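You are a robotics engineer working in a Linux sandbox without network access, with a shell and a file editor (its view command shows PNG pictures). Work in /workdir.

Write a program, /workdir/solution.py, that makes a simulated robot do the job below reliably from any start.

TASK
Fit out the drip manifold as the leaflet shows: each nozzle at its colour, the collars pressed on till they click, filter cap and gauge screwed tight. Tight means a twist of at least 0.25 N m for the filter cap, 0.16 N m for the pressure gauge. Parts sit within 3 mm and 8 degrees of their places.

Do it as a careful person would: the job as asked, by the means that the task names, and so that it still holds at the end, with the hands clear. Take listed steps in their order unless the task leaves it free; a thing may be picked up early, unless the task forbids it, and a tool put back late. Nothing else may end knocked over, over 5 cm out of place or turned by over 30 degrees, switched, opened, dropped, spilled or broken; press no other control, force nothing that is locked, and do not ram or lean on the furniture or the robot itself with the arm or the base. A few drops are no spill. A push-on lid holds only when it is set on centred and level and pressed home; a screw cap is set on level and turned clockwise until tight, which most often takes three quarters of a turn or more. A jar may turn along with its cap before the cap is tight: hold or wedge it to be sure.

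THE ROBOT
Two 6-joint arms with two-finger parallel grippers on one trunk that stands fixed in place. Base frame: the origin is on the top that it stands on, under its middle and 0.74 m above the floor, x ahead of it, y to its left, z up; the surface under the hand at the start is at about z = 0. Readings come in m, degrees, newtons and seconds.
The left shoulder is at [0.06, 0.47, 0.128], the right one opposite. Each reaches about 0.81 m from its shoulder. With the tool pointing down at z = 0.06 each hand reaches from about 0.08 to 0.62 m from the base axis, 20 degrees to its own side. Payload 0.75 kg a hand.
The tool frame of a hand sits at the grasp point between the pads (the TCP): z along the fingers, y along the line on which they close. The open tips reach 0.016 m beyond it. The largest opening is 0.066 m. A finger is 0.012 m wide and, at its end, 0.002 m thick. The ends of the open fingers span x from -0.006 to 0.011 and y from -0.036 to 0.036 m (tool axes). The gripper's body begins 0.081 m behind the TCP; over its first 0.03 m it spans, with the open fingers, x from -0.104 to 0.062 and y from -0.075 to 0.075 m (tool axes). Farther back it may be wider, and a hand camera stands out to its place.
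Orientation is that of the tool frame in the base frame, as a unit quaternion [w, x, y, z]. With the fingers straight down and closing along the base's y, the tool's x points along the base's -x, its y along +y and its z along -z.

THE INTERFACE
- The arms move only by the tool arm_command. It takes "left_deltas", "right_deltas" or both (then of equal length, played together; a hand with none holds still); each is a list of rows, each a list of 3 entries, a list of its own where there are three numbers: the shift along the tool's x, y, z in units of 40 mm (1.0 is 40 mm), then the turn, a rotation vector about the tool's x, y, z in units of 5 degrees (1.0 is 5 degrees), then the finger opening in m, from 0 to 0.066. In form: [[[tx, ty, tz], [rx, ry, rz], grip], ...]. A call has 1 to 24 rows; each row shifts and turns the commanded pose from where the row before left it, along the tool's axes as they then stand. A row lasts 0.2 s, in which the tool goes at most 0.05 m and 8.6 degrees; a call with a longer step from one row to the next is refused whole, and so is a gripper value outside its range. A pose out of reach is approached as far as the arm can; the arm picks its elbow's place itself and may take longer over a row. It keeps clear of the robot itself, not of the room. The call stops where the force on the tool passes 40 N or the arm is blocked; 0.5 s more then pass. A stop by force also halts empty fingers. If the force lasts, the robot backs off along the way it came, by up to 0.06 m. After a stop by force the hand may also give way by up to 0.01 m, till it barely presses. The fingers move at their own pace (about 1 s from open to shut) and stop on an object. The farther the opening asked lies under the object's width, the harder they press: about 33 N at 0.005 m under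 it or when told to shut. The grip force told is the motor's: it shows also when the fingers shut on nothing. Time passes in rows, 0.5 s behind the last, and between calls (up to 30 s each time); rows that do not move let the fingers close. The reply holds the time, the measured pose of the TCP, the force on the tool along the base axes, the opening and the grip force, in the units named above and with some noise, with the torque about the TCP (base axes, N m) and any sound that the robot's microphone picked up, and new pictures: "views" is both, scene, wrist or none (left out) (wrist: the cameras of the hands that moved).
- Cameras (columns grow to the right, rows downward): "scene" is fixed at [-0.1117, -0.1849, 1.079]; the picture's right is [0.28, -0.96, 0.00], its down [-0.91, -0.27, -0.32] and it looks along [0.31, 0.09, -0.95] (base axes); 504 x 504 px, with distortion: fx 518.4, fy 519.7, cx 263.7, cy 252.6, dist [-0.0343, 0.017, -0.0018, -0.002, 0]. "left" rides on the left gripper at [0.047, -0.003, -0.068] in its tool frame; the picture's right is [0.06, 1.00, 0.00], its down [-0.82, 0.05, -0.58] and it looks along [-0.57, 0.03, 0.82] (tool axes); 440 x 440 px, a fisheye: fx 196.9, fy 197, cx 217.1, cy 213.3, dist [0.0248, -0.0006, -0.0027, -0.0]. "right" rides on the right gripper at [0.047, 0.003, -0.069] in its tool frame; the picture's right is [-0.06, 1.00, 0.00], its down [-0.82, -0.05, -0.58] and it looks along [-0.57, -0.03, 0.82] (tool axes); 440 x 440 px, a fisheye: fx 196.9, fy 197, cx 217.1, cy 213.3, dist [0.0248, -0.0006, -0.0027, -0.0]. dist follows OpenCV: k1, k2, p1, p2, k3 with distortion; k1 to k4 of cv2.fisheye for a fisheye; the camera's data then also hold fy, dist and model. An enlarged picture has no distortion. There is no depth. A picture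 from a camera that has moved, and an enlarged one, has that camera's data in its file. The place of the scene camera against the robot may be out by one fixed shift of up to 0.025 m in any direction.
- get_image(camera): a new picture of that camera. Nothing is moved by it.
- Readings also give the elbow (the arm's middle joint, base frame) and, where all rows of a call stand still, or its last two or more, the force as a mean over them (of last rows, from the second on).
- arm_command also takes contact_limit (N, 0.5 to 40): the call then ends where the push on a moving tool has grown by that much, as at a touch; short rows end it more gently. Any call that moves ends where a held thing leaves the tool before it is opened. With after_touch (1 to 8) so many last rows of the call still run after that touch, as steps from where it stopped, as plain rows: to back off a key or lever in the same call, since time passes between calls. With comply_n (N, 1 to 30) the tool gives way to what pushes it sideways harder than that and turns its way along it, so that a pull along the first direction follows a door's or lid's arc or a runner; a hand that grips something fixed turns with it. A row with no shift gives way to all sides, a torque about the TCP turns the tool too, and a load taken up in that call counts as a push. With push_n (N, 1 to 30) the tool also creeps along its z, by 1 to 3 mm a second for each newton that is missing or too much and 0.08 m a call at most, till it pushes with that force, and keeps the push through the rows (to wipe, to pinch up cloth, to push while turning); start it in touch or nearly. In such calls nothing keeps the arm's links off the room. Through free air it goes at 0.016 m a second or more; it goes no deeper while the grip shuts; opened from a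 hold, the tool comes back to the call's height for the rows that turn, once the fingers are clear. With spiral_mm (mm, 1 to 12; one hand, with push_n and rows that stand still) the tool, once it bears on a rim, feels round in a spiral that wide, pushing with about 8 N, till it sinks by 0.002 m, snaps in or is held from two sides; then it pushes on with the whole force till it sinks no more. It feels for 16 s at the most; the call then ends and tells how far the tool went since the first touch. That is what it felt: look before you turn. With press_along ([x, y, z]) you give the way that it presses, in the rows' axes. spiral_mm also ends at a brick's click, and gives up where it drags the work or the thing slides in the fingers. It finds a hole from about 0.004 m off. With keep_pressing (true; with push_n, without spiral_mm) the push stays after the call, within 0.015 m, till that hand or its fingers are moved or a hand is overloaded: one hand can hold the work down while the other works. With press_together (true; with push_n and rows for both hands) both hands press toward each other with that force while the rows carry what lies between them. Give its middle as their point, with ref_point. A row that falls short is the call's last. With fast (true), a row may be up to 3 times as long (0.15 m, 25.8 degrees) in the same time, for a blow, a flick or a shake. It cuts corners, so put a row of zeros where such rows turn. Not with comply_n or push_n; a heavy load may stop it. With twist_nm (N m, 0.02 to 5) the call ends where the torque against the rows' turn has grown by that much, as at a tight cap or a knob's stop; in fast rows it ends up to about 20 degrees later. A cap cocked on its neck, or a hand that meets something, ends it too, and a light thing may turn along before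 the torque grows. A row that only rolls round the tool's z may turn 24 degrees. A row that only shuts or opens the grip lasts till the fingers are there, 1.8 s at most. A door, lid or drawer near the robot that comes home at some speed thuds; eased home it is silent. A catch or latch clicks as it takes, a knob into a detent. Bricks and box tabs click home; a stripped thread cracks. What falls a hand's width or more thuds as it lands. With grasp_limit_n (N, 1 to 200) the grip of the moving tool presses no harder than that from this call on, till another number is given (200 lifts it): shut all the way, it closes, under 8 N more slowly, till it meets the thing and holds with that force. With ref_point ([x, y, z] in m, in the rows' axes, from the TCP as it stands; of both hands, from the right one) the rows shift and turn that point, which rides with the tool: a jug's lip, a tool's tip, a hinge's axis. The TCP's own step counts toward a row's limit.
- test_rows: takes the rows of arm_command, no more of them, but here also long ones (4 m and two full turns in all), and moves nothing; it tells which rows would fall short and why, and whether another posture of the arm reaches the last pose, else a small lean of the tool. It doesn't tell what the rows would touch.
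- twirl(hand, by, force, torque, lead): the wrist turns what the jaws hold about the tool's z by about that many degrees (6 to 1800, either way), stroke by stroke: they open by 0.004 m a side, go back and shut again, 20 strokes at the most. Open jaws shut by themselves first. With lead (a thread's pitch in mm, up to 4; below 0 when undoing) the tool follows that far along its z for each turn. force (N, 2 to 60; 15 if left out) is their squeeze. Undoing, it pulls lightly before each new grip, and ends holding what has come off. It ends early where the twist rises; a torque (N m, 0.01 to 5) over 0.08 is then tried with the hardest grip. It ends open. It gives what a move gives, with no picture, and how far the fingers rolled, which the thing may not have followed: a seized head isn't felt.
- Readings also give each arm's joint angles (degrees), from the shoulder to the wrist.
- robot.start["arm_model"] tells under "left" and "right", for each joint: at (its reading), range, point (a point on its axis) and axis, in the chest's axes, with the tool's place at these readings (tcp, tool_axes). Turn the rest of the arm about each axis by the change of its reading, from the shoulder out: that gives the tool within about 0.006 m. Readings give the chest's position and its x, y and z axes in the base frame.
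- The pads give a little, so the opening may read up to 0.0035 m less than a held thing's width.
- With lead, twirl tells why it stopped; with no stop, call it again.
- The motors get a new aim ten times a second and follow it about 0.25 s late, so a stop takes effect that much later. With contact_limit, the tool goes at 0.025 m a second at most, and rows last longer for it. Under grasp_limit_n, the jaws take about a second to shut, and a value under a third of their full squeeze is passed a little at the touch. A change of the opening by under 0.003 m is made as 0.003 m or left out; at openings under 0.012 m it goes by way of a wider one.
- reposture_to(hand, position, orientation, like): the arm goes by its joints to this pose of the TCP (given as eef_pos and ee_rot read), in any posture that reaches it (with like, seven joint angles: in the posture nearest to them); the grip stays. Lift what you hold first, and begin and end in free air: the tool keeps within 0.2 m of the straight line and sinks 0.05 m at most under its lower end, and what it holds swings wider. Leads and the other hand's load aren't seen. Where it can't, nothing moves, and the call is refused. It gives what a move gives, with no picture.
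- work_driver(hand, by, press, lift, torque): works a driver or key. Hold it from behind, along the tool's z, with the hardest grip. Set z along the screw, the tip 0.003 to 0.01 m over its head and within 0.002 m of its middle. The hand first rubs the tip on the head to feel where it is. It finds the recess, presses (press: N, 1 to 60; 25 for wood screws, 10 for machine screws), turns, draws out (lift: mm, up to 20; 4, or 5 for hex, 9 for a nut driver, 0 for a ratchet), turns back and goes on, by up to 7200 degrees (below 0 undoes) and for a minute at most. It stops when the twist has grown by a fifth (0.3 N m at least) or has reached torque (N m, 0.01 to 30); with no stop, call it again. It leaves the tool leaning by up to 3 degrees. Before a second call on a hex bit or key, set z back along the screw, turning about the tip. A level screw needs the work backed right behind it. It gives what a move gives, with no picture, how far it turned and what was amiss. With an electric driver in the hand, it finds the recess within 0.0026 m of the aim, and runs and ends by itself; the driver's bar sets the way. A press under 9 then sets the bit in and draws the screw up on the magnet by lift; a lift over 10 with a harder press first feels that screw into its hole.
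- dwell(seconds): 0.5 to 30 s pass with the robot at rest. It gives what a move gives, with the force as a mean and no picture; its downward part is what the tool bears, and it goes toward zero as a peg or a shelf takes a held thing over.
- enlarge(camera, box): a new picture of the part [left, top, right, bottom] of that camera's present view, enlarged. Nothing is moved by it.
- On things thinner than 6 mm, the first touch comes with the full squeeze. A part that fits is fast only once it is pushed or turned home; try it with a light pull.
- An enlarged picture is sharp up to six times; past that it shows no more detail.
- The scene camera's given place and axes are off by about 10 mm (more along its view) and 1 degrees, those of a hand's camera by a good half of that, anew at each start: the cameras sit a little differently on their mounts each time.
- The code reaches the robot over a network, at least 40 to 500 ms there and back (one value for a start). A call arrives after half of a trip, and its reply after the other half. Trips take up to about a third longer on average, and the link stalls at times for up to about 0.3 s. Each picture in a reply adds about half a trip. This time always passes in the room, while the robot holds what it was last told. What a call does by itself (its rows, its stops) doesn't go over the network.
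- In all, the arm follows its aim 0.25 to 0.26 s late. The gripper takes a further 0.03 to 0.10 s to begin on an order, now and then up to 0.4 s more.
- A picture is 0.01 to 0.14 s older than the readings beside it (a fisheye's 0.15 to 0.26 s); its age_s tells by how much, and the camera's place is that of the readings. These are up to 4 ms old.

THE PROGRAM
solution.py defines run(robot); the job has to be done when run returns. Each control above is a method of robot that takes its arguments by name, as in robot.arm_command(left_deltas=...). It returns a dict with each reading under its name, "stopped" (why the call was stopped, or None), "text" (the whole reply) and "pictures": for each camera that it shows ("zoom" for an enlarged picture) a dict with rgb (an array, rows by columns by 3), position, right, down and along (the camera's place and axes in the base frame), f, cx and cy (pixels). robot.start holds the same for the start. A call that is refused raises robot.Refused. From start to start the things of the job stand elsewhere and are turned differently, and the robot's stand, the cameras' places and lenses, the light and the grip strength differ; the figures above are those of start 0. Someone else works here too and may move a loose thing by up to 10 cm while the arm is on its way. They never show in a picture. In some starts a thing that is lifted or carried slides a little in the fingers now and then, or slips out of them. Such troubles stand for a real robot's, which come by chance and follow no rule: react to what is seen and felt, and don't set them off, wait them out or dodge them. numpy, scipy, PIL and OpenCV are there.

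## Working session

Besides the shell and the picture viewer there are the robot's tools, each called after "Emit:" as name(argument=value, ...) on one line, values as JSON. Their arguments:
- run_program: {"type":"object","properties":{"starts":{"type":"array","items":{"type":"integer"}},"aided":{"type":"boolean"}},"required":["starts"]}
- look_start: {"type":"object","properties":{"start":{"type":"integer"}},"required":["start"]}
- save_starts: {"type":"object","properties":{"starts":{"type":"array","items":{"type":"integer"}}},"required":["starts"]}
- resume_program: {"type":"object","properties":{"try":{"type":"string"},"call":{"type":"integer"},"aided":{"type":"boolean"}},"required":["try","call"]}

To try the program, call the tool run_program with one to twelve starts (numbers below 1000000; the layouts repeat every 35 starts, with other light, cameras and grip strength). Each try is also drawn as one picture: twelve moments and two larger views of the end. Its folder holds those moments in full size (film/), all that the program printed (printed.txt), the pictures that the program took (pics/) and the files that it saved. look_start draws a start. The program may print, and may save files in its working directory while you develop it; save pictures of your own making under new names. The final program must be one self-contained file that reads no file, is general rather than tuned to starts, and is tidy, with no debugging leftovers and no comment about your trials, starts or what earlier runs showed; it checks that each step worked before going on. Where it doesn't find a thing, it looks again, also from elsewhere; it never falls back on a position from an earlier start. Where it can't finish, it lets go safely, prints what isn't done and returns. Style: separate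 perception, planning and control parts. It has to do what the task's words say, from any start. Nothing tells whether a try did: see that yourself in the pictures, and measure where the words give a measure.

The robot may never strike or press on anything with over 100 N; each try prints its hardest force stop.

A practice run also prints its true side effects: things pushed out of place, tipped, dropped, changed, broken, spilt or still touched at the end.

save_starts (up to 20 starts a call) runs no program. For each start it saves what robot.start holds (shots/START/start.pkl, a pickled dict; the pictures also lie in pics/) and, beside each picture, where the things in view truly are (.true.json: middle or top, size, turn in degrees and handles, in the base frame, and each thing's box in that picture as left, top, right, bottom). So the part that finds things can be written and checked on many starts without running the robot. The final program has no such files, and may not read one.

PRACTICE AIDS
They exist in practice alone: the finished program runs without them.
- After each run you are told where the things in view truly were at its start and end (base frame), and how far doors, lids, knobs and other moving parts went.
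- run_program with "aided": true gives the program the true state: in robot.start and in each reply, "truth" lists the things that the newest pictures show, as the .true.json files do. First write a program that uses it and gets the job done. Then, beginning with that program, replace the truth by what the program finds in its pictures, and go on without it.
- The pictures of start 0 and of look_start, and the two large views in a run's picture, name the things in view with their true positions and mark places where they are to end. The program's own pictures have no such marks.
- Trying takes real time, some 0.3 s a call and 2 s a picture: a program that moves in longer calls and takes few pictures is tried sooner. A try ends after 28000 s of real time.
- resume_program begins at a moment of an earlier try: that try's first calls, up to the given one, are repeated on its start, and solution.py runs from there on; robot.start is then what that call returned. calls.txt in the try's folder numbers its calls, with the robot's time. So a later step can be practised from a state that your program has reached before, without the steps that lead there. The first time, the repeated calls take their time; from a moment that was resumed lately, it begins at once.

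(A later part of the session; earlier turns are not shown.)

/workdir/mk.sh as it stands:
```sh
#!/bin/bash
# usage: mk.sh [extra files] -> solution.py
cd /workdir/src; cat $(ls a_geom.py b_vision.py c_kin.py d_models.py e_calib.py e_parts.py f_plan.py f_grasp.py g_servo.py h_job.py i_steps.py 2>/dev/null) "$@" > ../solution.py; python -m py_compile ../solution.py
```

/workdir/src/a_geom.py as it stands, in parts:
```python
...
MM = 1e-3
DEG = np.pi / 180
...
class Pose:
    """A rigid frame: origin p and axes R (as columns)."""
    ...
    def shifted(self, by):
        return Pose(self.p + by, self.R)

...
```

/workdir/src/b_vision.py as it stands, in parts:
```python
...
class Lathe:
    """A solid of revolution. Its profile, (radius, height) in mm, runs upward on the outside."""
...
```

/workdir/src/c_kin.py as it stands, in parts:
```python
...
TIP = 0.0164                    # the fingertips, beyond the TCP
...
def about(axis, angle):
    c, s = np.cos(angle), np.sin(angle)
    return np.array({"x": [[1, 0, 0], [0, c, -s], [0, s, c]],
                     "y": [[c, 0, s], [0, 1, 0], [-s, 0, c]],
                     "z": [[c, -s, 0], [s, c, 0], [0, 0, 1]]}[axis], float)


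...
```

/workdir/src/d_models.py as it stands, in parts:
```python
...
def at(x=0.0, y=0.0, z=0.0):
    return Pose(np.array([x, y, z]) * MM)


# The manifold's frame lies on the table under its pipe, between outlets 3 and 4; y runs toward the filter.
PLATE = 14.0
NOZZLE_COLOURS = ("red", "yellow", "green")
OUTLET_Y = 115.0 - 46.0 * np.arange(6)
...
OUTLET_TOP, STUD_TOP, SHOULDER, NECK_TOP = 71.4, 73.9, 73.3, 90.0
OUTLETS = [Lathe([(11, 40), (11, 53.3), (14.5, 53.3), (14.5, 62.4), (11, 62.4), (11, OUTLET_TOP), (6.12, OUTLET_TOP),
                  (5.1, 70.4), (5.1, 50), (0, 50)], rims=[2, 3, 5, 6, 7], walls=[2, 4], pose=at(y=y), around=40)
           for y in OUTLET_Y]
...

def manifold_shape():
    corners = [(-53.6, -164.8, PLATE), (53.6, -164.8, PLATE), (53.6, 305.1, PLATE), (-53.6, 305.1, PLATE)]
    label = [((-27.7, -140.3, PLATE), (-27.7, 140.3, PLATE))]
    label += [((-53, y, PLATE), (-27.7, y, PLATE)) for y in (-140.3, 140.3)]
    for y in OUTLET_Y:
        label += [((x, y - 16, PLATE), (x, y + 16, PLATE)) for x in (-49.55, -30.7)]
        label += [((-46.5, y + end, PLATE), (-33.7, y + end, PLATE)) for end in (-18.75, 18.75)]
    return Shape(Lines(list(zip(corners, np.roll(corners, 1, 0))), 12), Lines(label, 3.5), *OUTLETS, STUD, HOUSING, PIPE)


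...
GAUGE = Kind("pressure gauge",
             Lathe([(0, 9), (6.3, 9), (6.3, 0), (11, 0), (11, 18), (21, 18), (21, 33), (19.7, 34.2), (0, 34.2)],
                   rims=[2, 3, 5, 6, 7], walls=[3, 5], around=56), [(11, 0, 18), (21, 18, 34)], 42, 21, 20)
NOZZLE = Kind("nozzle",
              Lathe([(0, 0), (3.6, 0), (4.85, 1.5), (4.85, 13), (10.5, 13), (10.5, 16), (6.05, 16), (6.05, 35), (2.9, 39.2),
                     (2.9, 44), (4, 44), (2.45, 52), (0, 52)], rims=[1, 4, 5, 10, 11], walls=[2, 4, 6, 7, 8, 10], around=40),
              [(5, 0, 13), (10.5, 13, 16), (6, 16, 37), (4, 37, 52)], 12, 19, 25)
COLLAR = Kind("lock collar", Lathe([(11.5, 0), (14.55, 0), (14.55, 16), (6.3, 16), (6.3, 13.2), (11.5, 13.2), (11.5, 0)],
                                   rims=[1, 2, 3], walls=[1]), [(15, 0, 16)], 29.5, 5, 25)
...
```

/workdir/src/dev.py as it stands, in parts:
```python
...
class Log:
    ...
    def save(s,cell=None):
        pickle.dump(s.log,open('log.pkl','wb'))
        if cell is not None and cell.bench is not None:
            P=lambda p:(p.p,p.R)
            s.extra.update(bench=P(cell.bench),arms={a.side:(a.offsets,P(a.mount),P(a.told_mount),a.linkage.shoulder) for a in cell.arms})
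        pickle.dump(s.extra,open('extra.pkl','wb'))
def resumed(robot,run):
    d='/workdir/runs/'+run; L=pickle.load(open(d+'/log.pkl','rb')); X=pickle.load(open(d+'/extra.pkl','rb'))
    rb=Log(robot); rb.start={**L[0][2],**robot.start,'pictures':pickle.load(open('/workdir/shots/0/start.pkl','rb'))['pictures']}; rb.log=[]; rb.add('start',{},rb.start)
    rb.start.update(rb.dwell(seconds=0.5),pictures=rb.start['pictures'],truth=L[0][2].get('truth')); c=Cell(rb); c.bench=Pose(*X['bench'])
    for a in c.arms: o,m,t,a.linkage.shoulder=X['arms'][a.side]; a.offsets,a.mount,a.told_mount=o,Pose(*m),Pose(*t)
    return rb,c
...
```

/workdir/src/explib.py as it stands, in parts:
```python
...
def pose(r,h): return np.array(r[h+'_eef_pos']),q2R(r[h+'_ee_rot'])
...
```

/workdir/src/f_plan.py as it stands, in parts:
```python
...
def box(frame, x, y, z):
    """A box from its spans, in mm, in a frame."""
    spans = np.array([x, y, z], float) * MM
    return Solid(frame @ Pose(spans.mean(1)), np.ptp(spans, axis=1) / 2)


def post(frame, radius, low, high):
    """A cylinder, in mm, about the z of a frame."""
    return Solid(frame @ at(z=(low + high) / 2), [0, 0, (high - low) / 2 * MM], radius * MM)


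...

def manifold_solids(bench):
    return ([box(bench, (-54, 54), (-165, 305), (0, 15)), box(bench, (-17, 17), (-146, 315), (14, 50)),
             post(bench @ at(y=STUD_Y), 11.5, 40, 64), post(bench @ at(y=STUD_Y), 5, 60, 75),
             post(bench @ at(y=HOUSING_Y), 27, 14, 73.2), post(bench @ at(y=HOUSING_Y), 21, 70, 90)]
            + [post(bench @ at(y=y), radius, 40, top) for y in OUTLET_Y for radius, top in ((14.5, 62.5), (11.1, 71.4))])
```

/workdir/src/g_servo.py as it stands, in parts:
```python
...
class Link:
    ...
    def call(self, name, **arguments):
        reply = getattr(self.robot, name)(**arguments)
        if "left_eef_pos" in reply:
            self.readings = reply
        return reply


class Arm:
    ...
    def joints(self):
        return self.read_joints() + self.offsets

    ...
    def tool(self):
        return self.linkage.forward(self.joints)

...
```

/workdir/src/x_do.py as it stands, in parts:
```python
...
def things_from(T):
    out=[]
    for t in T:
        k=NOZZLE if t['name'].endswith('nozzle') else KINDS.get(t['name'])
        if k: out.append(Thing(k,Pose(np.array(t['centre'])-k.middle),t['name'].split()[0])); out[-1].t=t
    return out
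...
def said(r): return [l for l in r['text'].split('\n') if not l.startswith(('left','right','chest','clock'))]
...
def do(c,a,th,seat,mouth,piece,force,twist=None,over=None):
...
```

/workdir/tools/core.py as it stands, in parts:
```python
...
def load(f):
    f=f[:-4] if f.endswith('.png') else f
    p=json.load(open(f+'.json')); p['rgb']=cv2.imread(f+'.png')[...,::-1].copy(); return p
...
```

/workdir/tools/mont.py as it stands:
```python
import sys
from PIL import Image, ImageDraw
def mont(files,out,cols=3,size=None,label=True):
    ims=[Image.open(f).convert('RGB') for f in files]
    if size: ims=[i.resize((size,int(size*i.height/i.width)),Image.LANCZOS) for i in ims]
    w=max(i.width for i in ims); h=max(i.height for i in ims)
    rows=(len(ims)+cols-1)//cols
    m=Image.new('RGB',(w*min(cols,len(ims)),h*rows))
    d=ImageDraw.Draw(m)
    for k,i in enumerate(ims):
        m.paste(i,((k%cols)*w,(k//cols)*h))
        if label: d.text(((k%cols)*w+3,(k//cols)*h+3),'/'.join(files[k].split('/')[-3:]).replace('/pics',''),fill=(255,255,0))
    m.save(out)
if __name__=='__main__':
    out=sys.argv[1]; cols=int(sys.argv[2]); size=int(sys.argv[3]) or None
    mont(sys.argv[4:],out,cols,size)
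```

View /workdir/v/a.png

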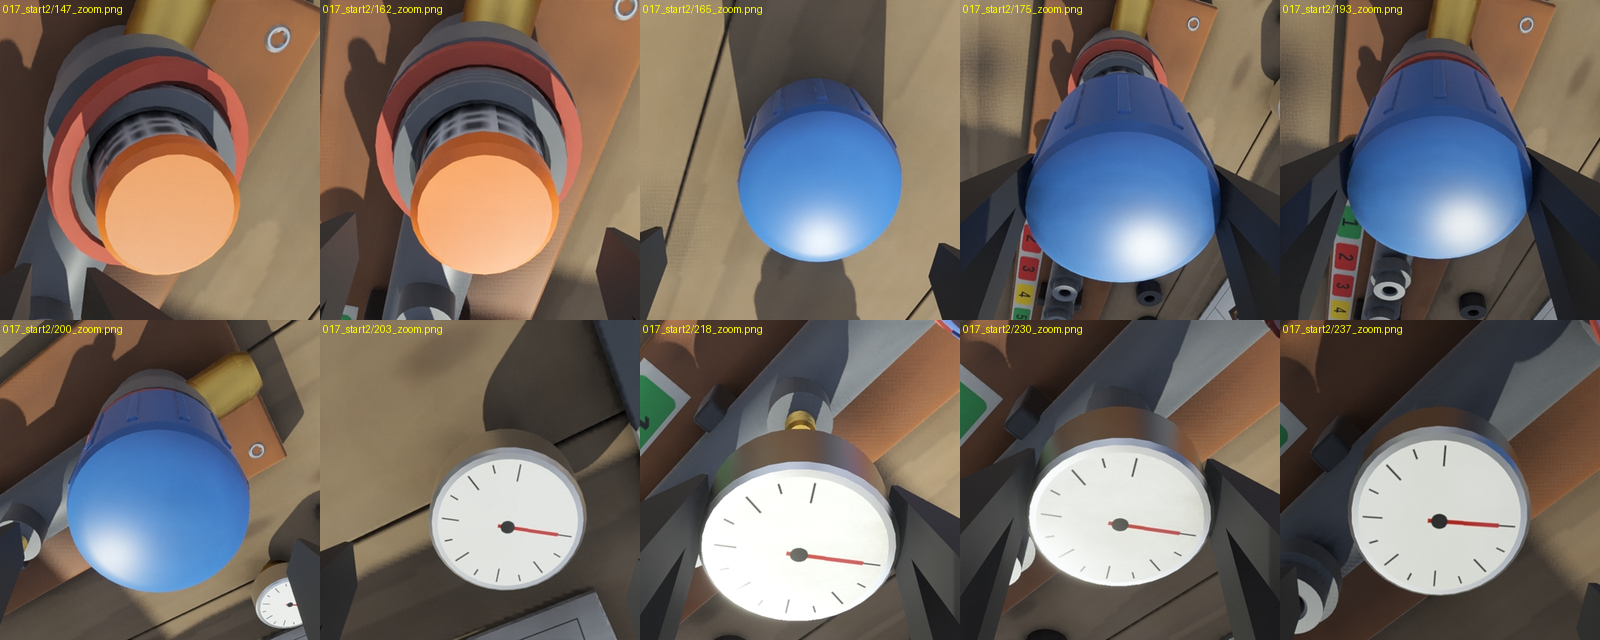

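Emit:
resume_program(try="017_start2", call=200, aided=true)

```text
start 2: the program ran to its end; ended at 645 s after 96 calls; force stops 0; side effects: none; picture: runs/018_start2/film.png
truly, at the start (base frame, m): green nozzle middle [0.171, -0.278, 0.026], turned -87.0 degrees; red nozzle middle [0.207, -0.213, 0.026], turned -108.0 degrees; red nozzle middle [0.338, -0.266, 0.026], turned 66.0 degrees; yellow nozzle middle [0.246, -0.393, 0.026], turned 50.0 degrees; green nozzle middle [0.352, -0.374, 0.029], turned -85.0 degrees; yellow nozzle middle [0.356, -0.416, 0.029], turned -85.0 degrees; filter screen middle [0.176, 0.025, 0.031], turned -156.0 degrees; sealing ring middle [0.443, 0.33, 0.019], turned -88.0 degrees; lock collar middle [0.414, -0.085, 0.008], turned -179.0 degrees; lock collar middle [0.435, -0.156, 0.008], turned 170.0 degrees; lock collar middle [0.402, -0.213, 0.008], turned -32.0 degrees; lock collar middle [0.46, -0.228, 0.008], turned 119.0 degrees; lock collar middle [0.501, -0.34, 0.008], turned 97.0 degrees; lock collar middle [0.368, -0.474, 0.008], turned 87.0 degrees; filter cap middle [0.223, 0.344, 0.024], turned 173.0 degrees; pressure gauge middle [0.446, 0.178, 0.017], turned -171.0 degrees
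truly, at the end (base frame, m): green nozzle middle [0.171, -0.278, 0.026], turned -87.0 degrees; red nozzle middle [0.207, -0.213, 0.026], turned -108.0 degrees; red nozzle middle [0.338, -0.266, 0.026], turned 66.0 degrees; yellow nozzle middle [0.246, -0.393, 0.026], turned 50.0 degrees; green nozzle middle [0.352, -0.374, 0.029], turned -85.0 degrees; yellow nozzle middle [0.356, -0.416, 0.029], turned -85.0 degrees; sealing ring middle [0.31, 0.164, 0.078], turned -116.0 degrees; lock collar middle [0.414, -0.085, 0.008], turned -179.0 degrees; lock collar middle [0.435, -0.156, 0.008], turned 170.0 degrees; lock collar middle [0.402, -0.213, 0.008], turned -32.0 degrees; lock collar middle [0.46, -0.228, 0.008], turned 119.0 degrees; lock collar middle [0.501, -0.34, 0.008], turned 97.0 degrees; lock collar middle [0.368, -0.474, 0.008], turned 87.0 degrees; filter cap middle [0.31, 0.165, 0.104], turned 161.0 degrees; pressure gauge middle [0.31, 0.088, 0.083], turned 148.0 degrees; parts board middle [0.444, 0.295, 0.009], turned -88.0 degrees
pressure gauge 0.0404 27.2 [ 56.  22.  83.  -0.  75. -34.]
-0.1:0.24[148.0] -0.2:0.45 -0.4:0.65[148.0] -1.7:0.74 -2.6:0.80[148.0] -4.7:0.70 -5.8:0.74[148.0] -8.2:0.62 -10.0:0.53[148.0] -11.2:0.57 -16.6:0.42[148.0] -19.6:0.52 -22.9:0.66[148.0] -26.0:0.78 -31.3:0.61[148.0] -36.3:0.40 -39.8:0.55[148.0] -45.8:0.22 -49.1:0.23[148.0] -53.3:0.25 -56.7:0.32[148.0] -61.8:0.22 -65.3:0.22[148.0] -68.7:0.35 -74.2:0.16[148.0] -77.5:0.26
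filter cap 0.0524 26.9 [50. 10. 97. -0. 73. -4.]
-0.0:0.16[163.0] -0.7:0.33 -2.1:0.40[163.0] -3.4:0.41 -4.2:0.47[163.0] -5.3:0.59 -5.9:0.66[162.0] -6.8:0.75 -7.8:0.83[162.0] -9.0:0.91 -12.8:0.97[162.0] -16.7:0.98 -20.7:0.99[162.0] -26.6:0.66 -30.1:0.65[162.0] -36.4:0.36 -38.8:0.62[161.0] -41.8:0.87 -44.7:0.91[161.0] -48.7:0.94 -54.9:0.61[161.0] -59.3:0.48 -62.6:0.67[161.0] -64.9:0.96 -70.3:0.67[161.0] -76.9:0.32
```

```bash
cd /workdir && tail -9 runs/017_start2/calls.txt | tr '\n' ';'; python - <<'E'
import pickle
L=pickle.load(open('/workdir/runs/017_start2/log.pkl','rb'))
for n,k,d in L[-9:]: print(n,d.get('left_joint angles'),d.get('left_wrist_force'),d.get('left_finger_gap'),[t['yaw'] for t in d.get('truth') or [] if t['name']=='pressure gauge'])
L=pickle.load(open('/workdir/runs/018_start2/log.pkl','rb'))
for n,k,d in L[:13]: print(n,d.get('left_joint angles'),d.get('left_wrist_force'),d.get('left_wrist_torque'),d.get('left_finger_gap'),[t['yaw'] for t in d.get('truth') or [] if t['name']=='pressure gauge'])
E
cat > src/x_tq.py <<'E'
def run(robot):
    rb,c=resumed(robot,'013_start2'); a=c.left; k=GAUGE
    def Y(): return [(t['yaw'],t['centre'][2]) for t in c.link.call('get_image',camera='left')['truth'] if t['name']==k.name]
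    def roll(deg,grip,step=24,**o):
        n=int(np.ceil(abs(deg)/step)); r=c.link.call('arm_command',left_deltas=[[[0,0,0],[0,0,deg/n/5],grip]]*n,**o)
        print(f"roll {deg:.0f} q5 {a.joints[5]/DEG:.0f} tq {r['left_wrist_torque'][2]} f {r['left_wrist_force']} gap {a.gap} tip {a.tool((0,0,TIP))*1e3}",said(r),Y() if grip==0 else ''); return r
    def grip(g,f): c.link.call('arm_command',left_deltas=[[[0,0,0],[0,0,0],g]]*2,grasp_limit_n=f)
    try:
        print(Y())
        for s in range(6):
            r=roll(a.joints[5]/DEG+150,0,twist_nm=.15)
            if r['stopped']: break
            grip(.05,12); roll(a.joints[5]/DEG-150,.05); grip(0,12); print(Y())
        grip(0,200); print(Y())
        for i in range(6): roll(1.5,0)
    except Exception: print(traceback.format_exc()[-500:])
    finally: rb.save(c)
E
./mk.sh dev.py x_do.py x_tq.py
```

```text
192 429.6 s arm_command;193 430.8 s arm_command;194 430.9 s enlarge;195 482.6 s twirl;196 534.9 s twirl;197 536.1 s arm_command;198 539.2 s arm_command;199 539.3 s enlarge;200 539.4 s get_image;arm_command [55.8, 22.0, 0.0, 82.8, 1.3, 77.0, 7.7] [0.6, 0.0, 11.8] 0.0406 [169.0]
arm_command [55.8, 22.0, 0.0, 82.9, 1.3, 76.9, 7.9] [1.4, -1.8, 2.4] 0.0406 [170.0]
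enlarge None None None [170.0]
twirl [55.7, 22.4, 0.0, 83.5, 1.4, 75.9, 10.5] [1.3, -1.7, -0.6] 0.0616 [170.0]
twirl [55.6, 21.7, 0.0, 82.7, 1.6, 75.9, 11.1] [1.0, 0.2, 0.4] 0.066 [180.0]
arm_command [55.6, 21.7, 0.0, 82.7, 1.6, 75.9, 11.1] [0.0, 0.2, 0.3] 0.052 [180.0]
arm_command [55.6, 20.5, 0.0, 77.3, 1.3, 82.7, 11.3] [0.4, -0.6, -1.6] 0.052 [180.0]
enlarge None None None [180.0]
get_image None None None [180.0]
start [55.8, 20.7, 0.0, 77.3, 1.3, 82.9, -7.8] [1.6, -1.4, 0.1] [0.0, 0.0, 0.0] 0.0517 [148.0]
dwell [55.8, 20.7, 0.0, 77.3, 1.3, 82.9, -7.8] [1.0, -1.9, 0.1] [0.02, 0.0, 0.0] 0.0517 [148.0]
arm_command [55.9, 20.4, 0.0, 74.2, 1.0, 86.4, -7.6] [0.4, 0.3, -1.5] [-0.1, -0.05, 0.01] 0.0517 [148.0]
arm_command [55.9, 20.8, 0.0, 75.4, 1.0, 85.9, -33.2] [1.0, -1.0, -0.3] [0.03, -0.02, 0.01] 0.0556 [148.0]
arm_command [55.9, 22.2, 0.0, 81.8, 1.1, 77.6, -33.1] [1.5, -1.4, 1.2] [0.09, 0.05, 0.0] 0.0556 [148.0]
arm_command [55.9, 22.2, 0.0, 82.8, 0.9, 76.6, -33.0] [-0.3, -0.4, 0.3] [0.09, 0.0, 0.03] 0.0556 [148.0]
arm_command [55.9, 22.2, 0.0, 82.8, 0.9, 76.6, -33.0] [0.4, -1.1, 4.1] [0.16, 0.03, -0.04] 0.0404 [148.0]
arm_command [55.9, 22.2, 0.0, 82.8, 0.9, 76.5, -33.1] [0.5, -2.4, 3.8] [0.17, 0.02, 0.24] 0.0404 [148.0]
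get_image None None None None [148.0]
arm_command [55.8, 22.2, 0.0, 82.9, 1.0, 76.5, -33.1] [0.1, -1.5, 3.3] [0.15, -0.08, 0.45] 0.0404 [148.0]
arm_command [55.8, 22.1, 0.0, 82.9, 1.1, 76.4, -33.4] [0.6, -2.0, 4.0] [0.13, -0.09, 0.65] 0.0404 [148.0]
get_image None None None None [148.0]
arm_command [55.8, 22.1, 0.0, 82.9, 1.1, 76.5, -34.6] [-1.8, -0.2, -0.3] [-0.08, -0.1, 0.74] 0.0405 [148.0]
```

Emit:
resume_program(try="017_start2", call=194, aided=true)

```text
start 2: the program ran to its end; ended at 480 s after 42 calls; force stops 0; side effects: drip gauge is still touched; picture: runs/019_start2/film.png
truly, at the start (base frame, m): green nozzle middle [0.171, -0.278, 0.026], turned -87.0 degrees; red nozzle middle [0.207, -0.213, 0.026], turned -108.0 degrees; red nozzle middle [0.338, -0.266, 0.026], turned 66.0 degrees; yellow nozzle middle [0.246, -0.393, 0.026], turned 50.0 degrees; green nozzle middle [0.352, -0.374, 0.029], turned -85.0 degrees; yellow nozzle middle [0.356, -0.416, 0.029], turned -85.0 degrees; filter screen middle [0.176, 0.025, 0.031], turned -156.0 degrees; sealing ring middle [0.443, 0.33, 0.019], turned -88.0 degrees; lock collar middle [0.414, -0.085, 0.008], turned -179.0 degrees; lock collar middle [0.435, -0.156, 0.008], turned 170.0 degrees; lock collar middle [0.402, -0.213, 0.008], turned -32.0 degrees; lock collar middle [0.46, -0.228, 0.008], turned 119.0 degrees; lock collar middle [0.501, -0.34, 0.008], turned 97.0 degrees; lock collar middle [0.368, -0.474, 0.008], turned 87.0 degrees; filter cap middle [0.223, 0.344, 0.024], turned 173.0 degrees; pressure gauge middle [0.446, 0.178, 0.017], turned -171.0 degrees
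truly, at the end (base frame, m): green nozzle middle [0.171, -0.278, 0.026], turned -87.0 degrees; red nozzle middle [0.207, -0.213, 0.026], turned -108.0 degrees; red nozzle middle [0.338, -0.266, 0.026], turned 66.0 degrees; yellow nozzle middle [0.246, -0.393, 0.026], turned 50.0 degrees; green nozzle middle [0.352, -0.374, 0.029], turned -85.0 degrees; yellow nozzle middle [0.356, -0.416, 0.029], turned -85.0 degrees; sealing ring middle [0.31, 0.164, 0.078], turned -115.0 degrees; lock collar middle [0.414, -0.085, 0.008], turned -179.0 degrees; lock collar middle [0.435, -0.156, 0.008], turned 170.0 degrees; lock collar middle [0.402, -0.213, 0.008], turned -32.0 degrees; lock collar middle [0.46, -0.228, 0.008], turned 119.0 degrees; lock collar middle [0.501, -0.34, 0.008], turned 97.0 degrees; lock collar middle [0.368, -0.474, 0.008], turned 87.0 degrees; filter cap middle [0.31, 0.165, 0.104], turned 163.0 degrees; pressure gauge middle [0.31, 0.088, 0.083], turned 172.0 degrees; parts board middle [0.444, 0.295, 0.009], turned -88.0 degrees
[(170.0, 0.088)]
roll 157 q5 -149 tq 0.05 f [4.7, -8.5, -9.3] gap 0.0406 tip [318.74  91.01  87.42] [] [(12.0, 0.087)]
roll -299 q5 149 tq -0.03 f [-0.1, 0.7, -1.6] gap 0.0507 tip [316.48  94.05  87.2 ] [] 
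[(13.0, 0.087)]
roll 299 q5 -149 tq 0.04 f [1.8, -2.8, -0.4] gap 0.0408 tip [316.12  92.24  87.04] [] [(75.0, 0.086)]
roll -300 q5 150 tq 0.0 f [1.2, -0.6, -0.6] gap 0.0498 tip [315.68  93.62  87.19] [] 
[(76.0, 0.086)]
roll 300 q5 -149 tq 0.06 f [3.1, -4.3, 0.2] gap 0.0408 tip [316.85  92.04  87.45] [] [(144.0, 0.085)]
roll -299 q5 149 tq -0.04 f [0.8, -1.5, -1.1] gap 0.0496 tip [315.48  93.2   86.51] [] 
[(146.0, 0.085)]
roll 299 q5 -150 tq 0.06 f [1.5, -4.6, 1.6] gap 0.0406 tip [316.42  92.07  87.44] [] [(-149.0, 0.083)]
roll -300 q5 149 tq -0.01 f [0.0, 0.7, 0.3] gap 0.0496 tip [315.38  93.23  87.59] [] 
[(-148.0, 0.083)]
roll 300 q5 109 tq -0.32 f [1.7, 1.1, 1.7] gap 0.0409 tip [319.93  95.27  87.52] ['stopped in row 3 (left hand): the torque grew by the amount asked; the commanded pose is now the measured one'] [(176.0, 0.083)]
[(176.0, 0.083)]
roll 2 q5 110 tq -0.14 f [1.7, -0.4, 1.3] gap 0.0404 tip [319.83  95.26  87.52] [] [(176.0, 0.083)]
roll 2 q5 110 tq 0.1 f [1.1, -1.5, 0.0] gap 0.0404 tip [319.83  95.26  87.52] [] [(176.0, 0.083)]
roll 2 q5 109 tq 0.28 f [0.3, -0.6, 0.6] gap 0.0404 tip [319.87  95.24  87.54] [] [(176.0, 0.083)]
roll 2 q5 108 tq 0.33 f [1.7, -1.0, 0.4] gap 0.0404 tip [319.97  95.24  87.54] [] [(175.0, 0.083)]
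roll 2 q5 107 tq 0.3 f [2.5, -3.2, 0.6] gap 0.0404 tip [320.04  95.15  87.54] [] [(173.0, 0.083)]
roll 2 q5 105 tq 0.29 f [2.1, -2.7, 0.6] gap 0.0404 tip [320.14  95.16  87.53] [] [(172.0, 0.083)]
```

```bash
cd /workdir
cat > src/x_run.py <<'E'
def run(robot):
    rb,c=resumed(robot,'013_start2'); a=c.right
    try:
        c.fixtures=[box(Pose([0.49,0,0],about('y',30*DEG)),(0,20),(-220,240),(0,320)),box(Pose([.355,-.39,0]),(-45,45),(-62,62),(0,16))]
        c.loose=things_from(rb.start['truth']); get=lambda k,col=None:[t for t in c.loose if t.kind is k and col in(None,t.colour)][0]
        for t in c.loose: t.pose=t.pose.shifted([.007,.004,-.001])
        for i,col in enumerate(['green','red','red','yellow','green']):
            do(c,a,get(NOZZLE,col),at(0,OUTLET_Y[i],58.4),OUTLET_TOP,OUTLETS[i],[4,10,18] if i<2 else [6])
        for i in range(3):
            do(c,a,get(COLLAR),at(0,OUTLET_Y[i],62.4),96,OUTLETS[i],[5,10,15,20,25,30],over=110.4)
    except Exception: print(traceback.format_exc()[-500:])
    finally: rb.save(c)
E
./mk.sh dev.py x_do.py x_run.py
```

```text
(no output)
```

Emit:
resume_program(try="013_start2", call=60, aided=true)

```text
start 2: the program ran to its end; ended at 618 s after 289 calls; force stops 0; side effects: none; picture: runs/020_start2/film.png
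truly, at the start (base frame, m): green nozzle middle [0.171, -0.278, 0.026], turned -87.0 degrees; red nozzle middle [0.207, -0.213, 0.026], turned -108.0 degrees; red nozzle middle [0.338, -0.266, 0.026], turned 66.0 degrees; yellow nozzle middle [0.246, -0.393, 0.026], turned 50.0 degrees; green nozzle middle [0.352, -0.374, 0.029], turned -85.0 degrees; yellow nozzle middle [0.356, -0.416, 0.029], turned -85.0 degrees; filter screen middle [0.176, 0.025, 0.031], turned -156.0 degrees; sealing ring middle [0.443, 0.33, 0.019], turned -88.0 degrees; lock collar middle [0.414, -0.085, 0.008], turned -179.0 degrees; lock collar middle [0.435, -0.156, 0.008], turned 170.0 degrees; lock collar middle [0.402, -0.213, 0.008], turned -32.0 degrees; lock collar middle [0.46, -0.228, 0.008], turned 119.0 degrees; lock collar middle [0.501, -0.34, 0.008], turned 97.0 degrees; lock collar middle [0.368, -0.474, 0.008], turned 87.0 degrees; filter cap middle [0.223, 0.344, 0.024], turned 173.0 degrees; pressure gauge middle [0.446, 0.178, 0.017], turned -171.0 degrees
truly, at the end (base frame, m): green nozzle middle [0.31, 0.025, 0.087], turned 124.0 degrees; red nozzle middle [0.31, -0.021, 0.087], turned -114.0 degrees; red nozzle middle [0.31, -0.067, 0.087], turned 88.0 degrees; yellow nozzle middle [0.31, -0.113, 0.087], turned 80.0 degrees; green nozzle middle [0.31, -0.159, 0.087], turned -56.0 degrees; yellow nozzle middle [0.356, -0.416, 0.029], turned -85.0 degrees; filter screen middle [0.176, 0.025, 0.031], turned -156.0 degrees; sealing ring middle [0.443, 0.33, 0.019], turned -88.0 degrees; lock collar middle [0.31, 0.025, 0.074], turned 154.0 degrees; lock collar middle [0.31, -0.021, 0.073], turned -173.0 degrees; lock collar middle [0.31, -0.067, 0.073],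 turned -16.0 degrees; lock collar middle [0.46, -0.228, 0.008], turned 119.0 degrees; lock collar middle [0.501, -0.34, 0.008], turned 97.0 degrees; lock collar middle [0.368, -0.474, 0.008], turned 87.0 degrees; filter cap middle [0.223, 0.344, 0.024], turned 173.0 degrees; pressure gauge middle [0.446, 0.178, 0.017], turned -171.0 degrees
 fit 0.8 [ 366.25 -369.88   27.37] miss [ 0.24 -1.02  0.23] [ 18.   5. 123.   0.  53.  78.]
 gap 0.0106 27.3
 held 0.78 [ 1.34  0.15 -0.3 ] [ 0.09  0.18 -0.  ] gap 0.0106
 seat 0.79 141 [ 1.21 -0.31 -0.06]
21.4(0.3,0) 16.8(0.5,-0) 13.2(0.5,0) 10.1(0.7,1) 6.1(0.8,0) 2.1(1.0,-0) 0.1(1.8,-2)
 press 6 [-0.6, -0.5, 10.5] None [] 0.0
   TRUTH ([0.31, -0.159, 0.087], 0, -56.0)
== lock collar 147
 lean -15 fit 0.62 [423.76 -79.61   7.71] miss [0.25 0.68 0.82] [41. 42. 67. 16. 72. 86.]
 gap 0.029 26.7
 held 0.73 [ 1.74 -0.62 -0.88] [0.21 0.26 0.06] gap 0.029
 seat 0.67 36 [ 0.4  -0.85 -0.  ]
41.8(0.3,-2) 39.3(0.6,-0) 35.9(0.9,-2) 31.9(0.5,0) 27.6(0.7,-1) 25.1(1.8,0) 20.6(2.2,1) 17.2(2.4,-0) 14.6(2.6,-1) 13.5(2.9,-0) 12.2(3.1,-1) 11.2(3.7,0) 10.4(4.4,0) 10.4(4.7,-0) 10.2(5.0,1) 10.1(5.0,2) 10.3(5.2,4)
 press 5 [-2.7, -5.6, 7.1] None [] 11.8
 press 10 [-2.5, -3.3, 7.5] None [] 11.3
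 press 15 [-1.4, -3.2, 9.0] None [] 10.6
 press 20 [-1.4, -2.5, 16.2] None [] 9.7
 press 25 [-0.2, -0.9, 14.7] None [] 4.0
 press 30 [-1.8, -4.2, 20.4] None [] 3.8
   TRUTH ([0.31, 0.025, 0.074], 0, 154.0)
== lock collar 196
 lean 0 fit 0.81 [ 445.38 -149.68    9.55] miss [ 0.05 -0.03 -0.5 ] [ 40.  35.  77.   0.  68. 130.]
 gap 0.0288 26.6
 held 0.96 [1.36 0.1  0.9 ] [1.   0.   0.01] gap 0.0288
 seat 0.35 86 [-0.26 -0.29  0.09]
41.3(0.3,-1) 35.9(0.7,1) 32.9(1.0,-2) 30.9(0.4,-1) 26.8(0.9,-2) 22.3(1.6,-0) 18.6(1.8,2) 15.0(1.8,-3) 12.9(1.5,-0) 10.6(1.7,0) 10.1(1.3,-1) 8.5(1.1,-3) 8.2(1.3,1) 5.4(1.3,-0) 3.8(1.3,1) 3.5(1.5,1) 3.3(1.6,2) 3.0(2.2,6)
 press 5 [0.8, 1.4, 7.7] None [] 3.2
 press 10 [-0.9, -3.3, 6.3] None [] 4.4
 press 15 [0.1, 0.5, 9.9] None [] 3.1
 press 20 [-0.3, -0.7, 12.9] None [] 3.2
 press 25 [0.3, 0.5, 15.1] None [] 3.1
 press 30 [-0.7, -1.3, 19.0] None ['heard: snap'] 1.5
   TRUTH ([0.31, -0.021, 0.073], 0, -173.0)
== lock collar 246
 lean 0 fit 0.89 [ 413.72 -207.4     9.64] miss [ 0.51 -0.6  -0.02] [ 37.  25.  96.  -0.  59. 137.]
 gap 0.0283 27.3
 held 0.85 [ 1.21 -0.93  1.37] [0.98 0.34 0.01] gap 0.0283
 seat 0.32 87 [ 0.09  0.32 -0.05]
40.6(0.3,-1) 38.9(0.9,1) 36.0(0.3,0) 31.4(0.3,-1) 27.7(0.9,0) 22.6(2.5,0) 18.6(2.0,0) 14.7(1.6,-0) 10.6(1.1,1) 6.6(1.1,0) 3.5(0.9,2) 3.2(1.6,6)
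 press 5 [-2.3, -2.6, 10.5] None [] 3.3
 press 10 [-2.5, -3.1, 9.4] None [] 3.4
 press 15 [-0.7, -0.8, 14.9] None [] 3.5
 press 20 [-0.5, 0.5, 17.1] None ['heard: snap'] 1.8
 press 25 [-1.4, -1.9, 20.8] None [] 1.7
 press 30 [-1.3, -2.3, 24.7] None [] 1.7
   TRUTH ([0.31, -0.067, 0.073], 0, -16.0)
```

```bash
cd /workdir
head -34 runs/020_start2/printed.txt; python tools/mont.py v/a.png 6 270 $(ls runs/020_start2/pics/*zoom.png | tail -18)
```

```text
== green nozzle 2
 lean -15 fit 0.95 [ 182.12 -276.24   23.51] miss [ 0.3  -0.33 -0.52] [ 59.   1. 131.  -1.  64.  -1.]
 gap 0.0106 26.6
 held 0.78 [-0.03  0.17  0.85] [-0.43  0.42 -0.12] gap 0.0106
 seat 0.88 76 [ 0.14 -0.67 -0.1 ]
16.2(0.5,0) 12.1(0.4,1) 9.3(0.9,0) 5.1(1.2,-0) 1.3(1.4,0) -0.3(1.3,-0)
 press 4 [0.0, 1.1, 8.5] None [] -1.7
 press 10 [0.7, -0.7, 9.8] None [] -1.7
 press 18 [-2.8, -3.0, 12.9] None [] -1.7
   TRUTH ([0.31, 0.025, 0.087], 0, 132.0)
== red nozzle 36
 lean 0 fit 0.76 [ 217.86 -212.3    23.36] miss [0.63 0.03 0.14] [ 58.   2. 128.   0.  50. 138.]
 gap 0.0106 27.2
 held 0.88 [ 2.04 -0.88 -0.16] [0.3 0.6 0. ] gap 0.0106
 seat 0.79 138 [ 0.46 -0.92 -0.26]
22.1(0.5,-1) 19.6(0.5,-0) 15.8(0.4,-0) 12.5(1.1,1) 10.6(0.7,1) 7.2(1.2,1) 3.7(1.2,-1) -0.5(0.9,-0)
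 press 4 [0.2, 1.5, 10.2] None [] -0.6
 press 10 [-0.5, 0.1, 9.4] None [] -0.5
 press 18 [1.5, 0.9, 15.0] None [] -0.6
   TRUTH ([0.31, -0.021, 0.087], 0, -109.0)
== red nozzle 67
 lean 0 fit 0.75 [ 350.12 -262.58   23.8 ] miss [-0.5   0.53 -1.71] [ 35.  10. 116.   0.  54. 125.]
 gap 0.0106 26.5
 held 0.82 [1.09 1.3  0.44] [ 0.02 -0.68 -0.  ] gap 0.0106
 seat 0.8 146 [ 0.55 -0.87 -0.46]
21.3(0.3,-2) 17.4(0.5,0) 13.8(0.4,-0) 8.2(0.6,-1) 5.4(0.6,0) 2.9(1.0,-1) 0.4(0.7,-1)
 press 6 [-2.2, -1.7, 6.2] None [] -0.4
   TRUTH ([0.31, -0.067, 0.087], 0, 86.0)
== yellow nozzle 94
 lean 0 fit 0.81 [ 260.15 -390.91   24.18] miss [ 0.62 -0.16  0.82] [ 21. -13. 145.  -0.  48.  72.]
 gap 0.0106 27.1
 held 0.82 [ 1.08 -0.22 -0.39] [ 0.08 -0.6   0.  ] gap 0.0106
 seat 0.83 164 [ 0.79 -0.2  -0.14]
19.5(0.4,0) 14.9(0.4,0) 11.4(0.5,0) 8.9(0.5,1) 6.5(0.7,-0) 4.2(0.9,-1) 0.8(1.1,1)
```

View /workdir/v/a.png

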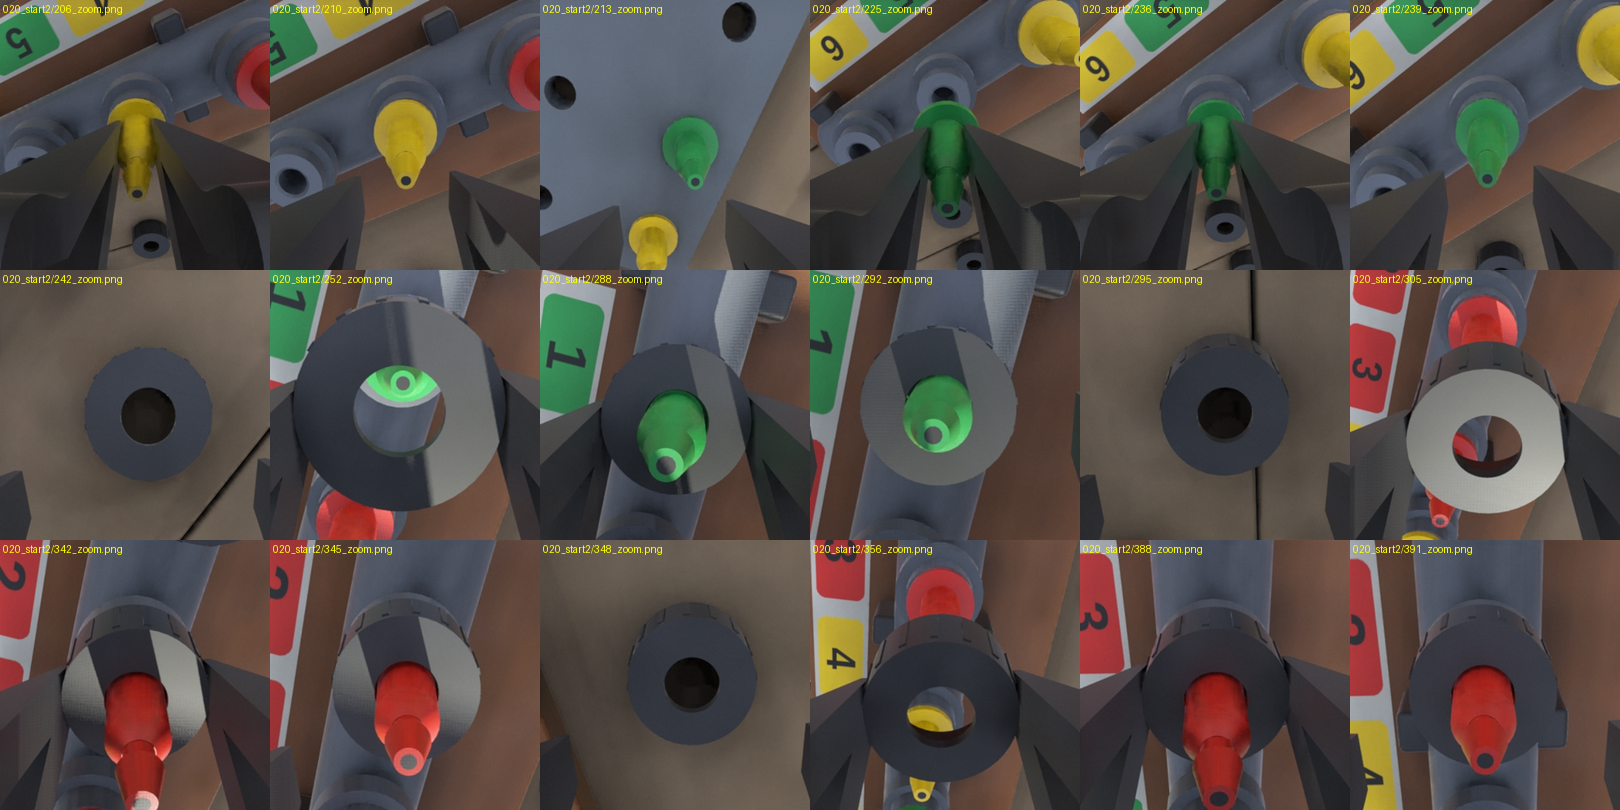

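```bash
cd /workdir && python - <<'E'
s=open('src/d_models.py').read()
a=s.index('PLATE = 14.0'); b=s.index('def manifold_shape')
s=s[:a]+'''PLATE = 16.3
NOZZLE_COLOURS = ("red", "yellow", "green")
OUTLET_Y = 115.0 - 46.0 * np.arange(6)
STUD_Y, HOUSING_Y = 177.8, 254.4
LABEL_FIELDS = np.array([(-40.1, y, PLATE) for y in OUTLET_Y]) * MM

OUTLET_TOP, STUD_TOP, SHOULDER, NECK_TOP = 73.7, 76.2, 75.6, 92.3
OUTLETS = [Lathe([(11, 42), (11, 55.6), (14.5, 55.6), (14.5, 64.7), (11, 64.7), (11, OUTLET_TOP), (6.12, OUTLET_TOP),
                  (5.1, 72.7), (5.1, 52), (0, 52)], rims=[2, 3, 5, 6, 7], walls=[2, 4], pose=at(y=y), around=40)
           for y in OUTLET_Y]
STUD = Lathe([(11, 50), (11, 66.1), (4.95, 66.1), (4.95, 75), (4, STUD_TOP), (0, STUD_TOP)], rims=[1, 2, 4],
             walls=[0, 2], pose=at(y=STUD_Y))
HOUSING = Lathe([(23.8, PLATE), (23.8, 54.8), (26.7, 54.8), (26.7, SHOULDER), (20.8, SHOULDER), (20.8, NECK_TOP),
                 (16.95, NECK_TOP), (15.7, 91.1), (15.7, 54), (0, 54)], rims=[0, 2, 3, 5, 6, 7], walls=[0, 2, 4],
                pose=at(y=HOUSING_Y), around=64)
PIPE = Lathe([(0, -142), (16.4, -142), (16.4, 235), (0, 235)], rims=[], walls=[1],
             pose=Pose([0, 0, 35.7 * MM], about("x", -np.pi / 2)))


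'''+s[b:]
open('src/d_models.py','w').write(s)
s=open('src/f_plan.py').read()
a=s.index('def manifold_solids')
s=s[:a]+'''def manifold_solids(bench):
    stud, housing = bench @ at(y=STUD_Y), bench @ at(y=HOUSING_Y)
    return ([box(bench, (-54, 54), (-165, 305), (0, 17)), box(bench, (-17, 17), (-146, 315), (16, 52)),
             post(stud, 11.5, 40, 66), post(stud, 5, 60, STUD_TOP), post(housing, 27, 16, SHOULDER),
             post(housing, 21, 70, NECK_TOP)]
            + [post(bench @ at(y=y), radius, 40, top) for y in OUTLET_Y for radius, top in ((14.5, 64.7), (11.1, OUTLET_TOP))])
'''
open('src/f_plan.py','w').write(s)
E
python tools/mont.py v/a.png 5 380 $(for s in 0 1 3 5 6 7 8 11 13 14 15 16 17 18 19; do echo shots/$s/pics/000_scene.png; done)
```

```text
(no output)
```

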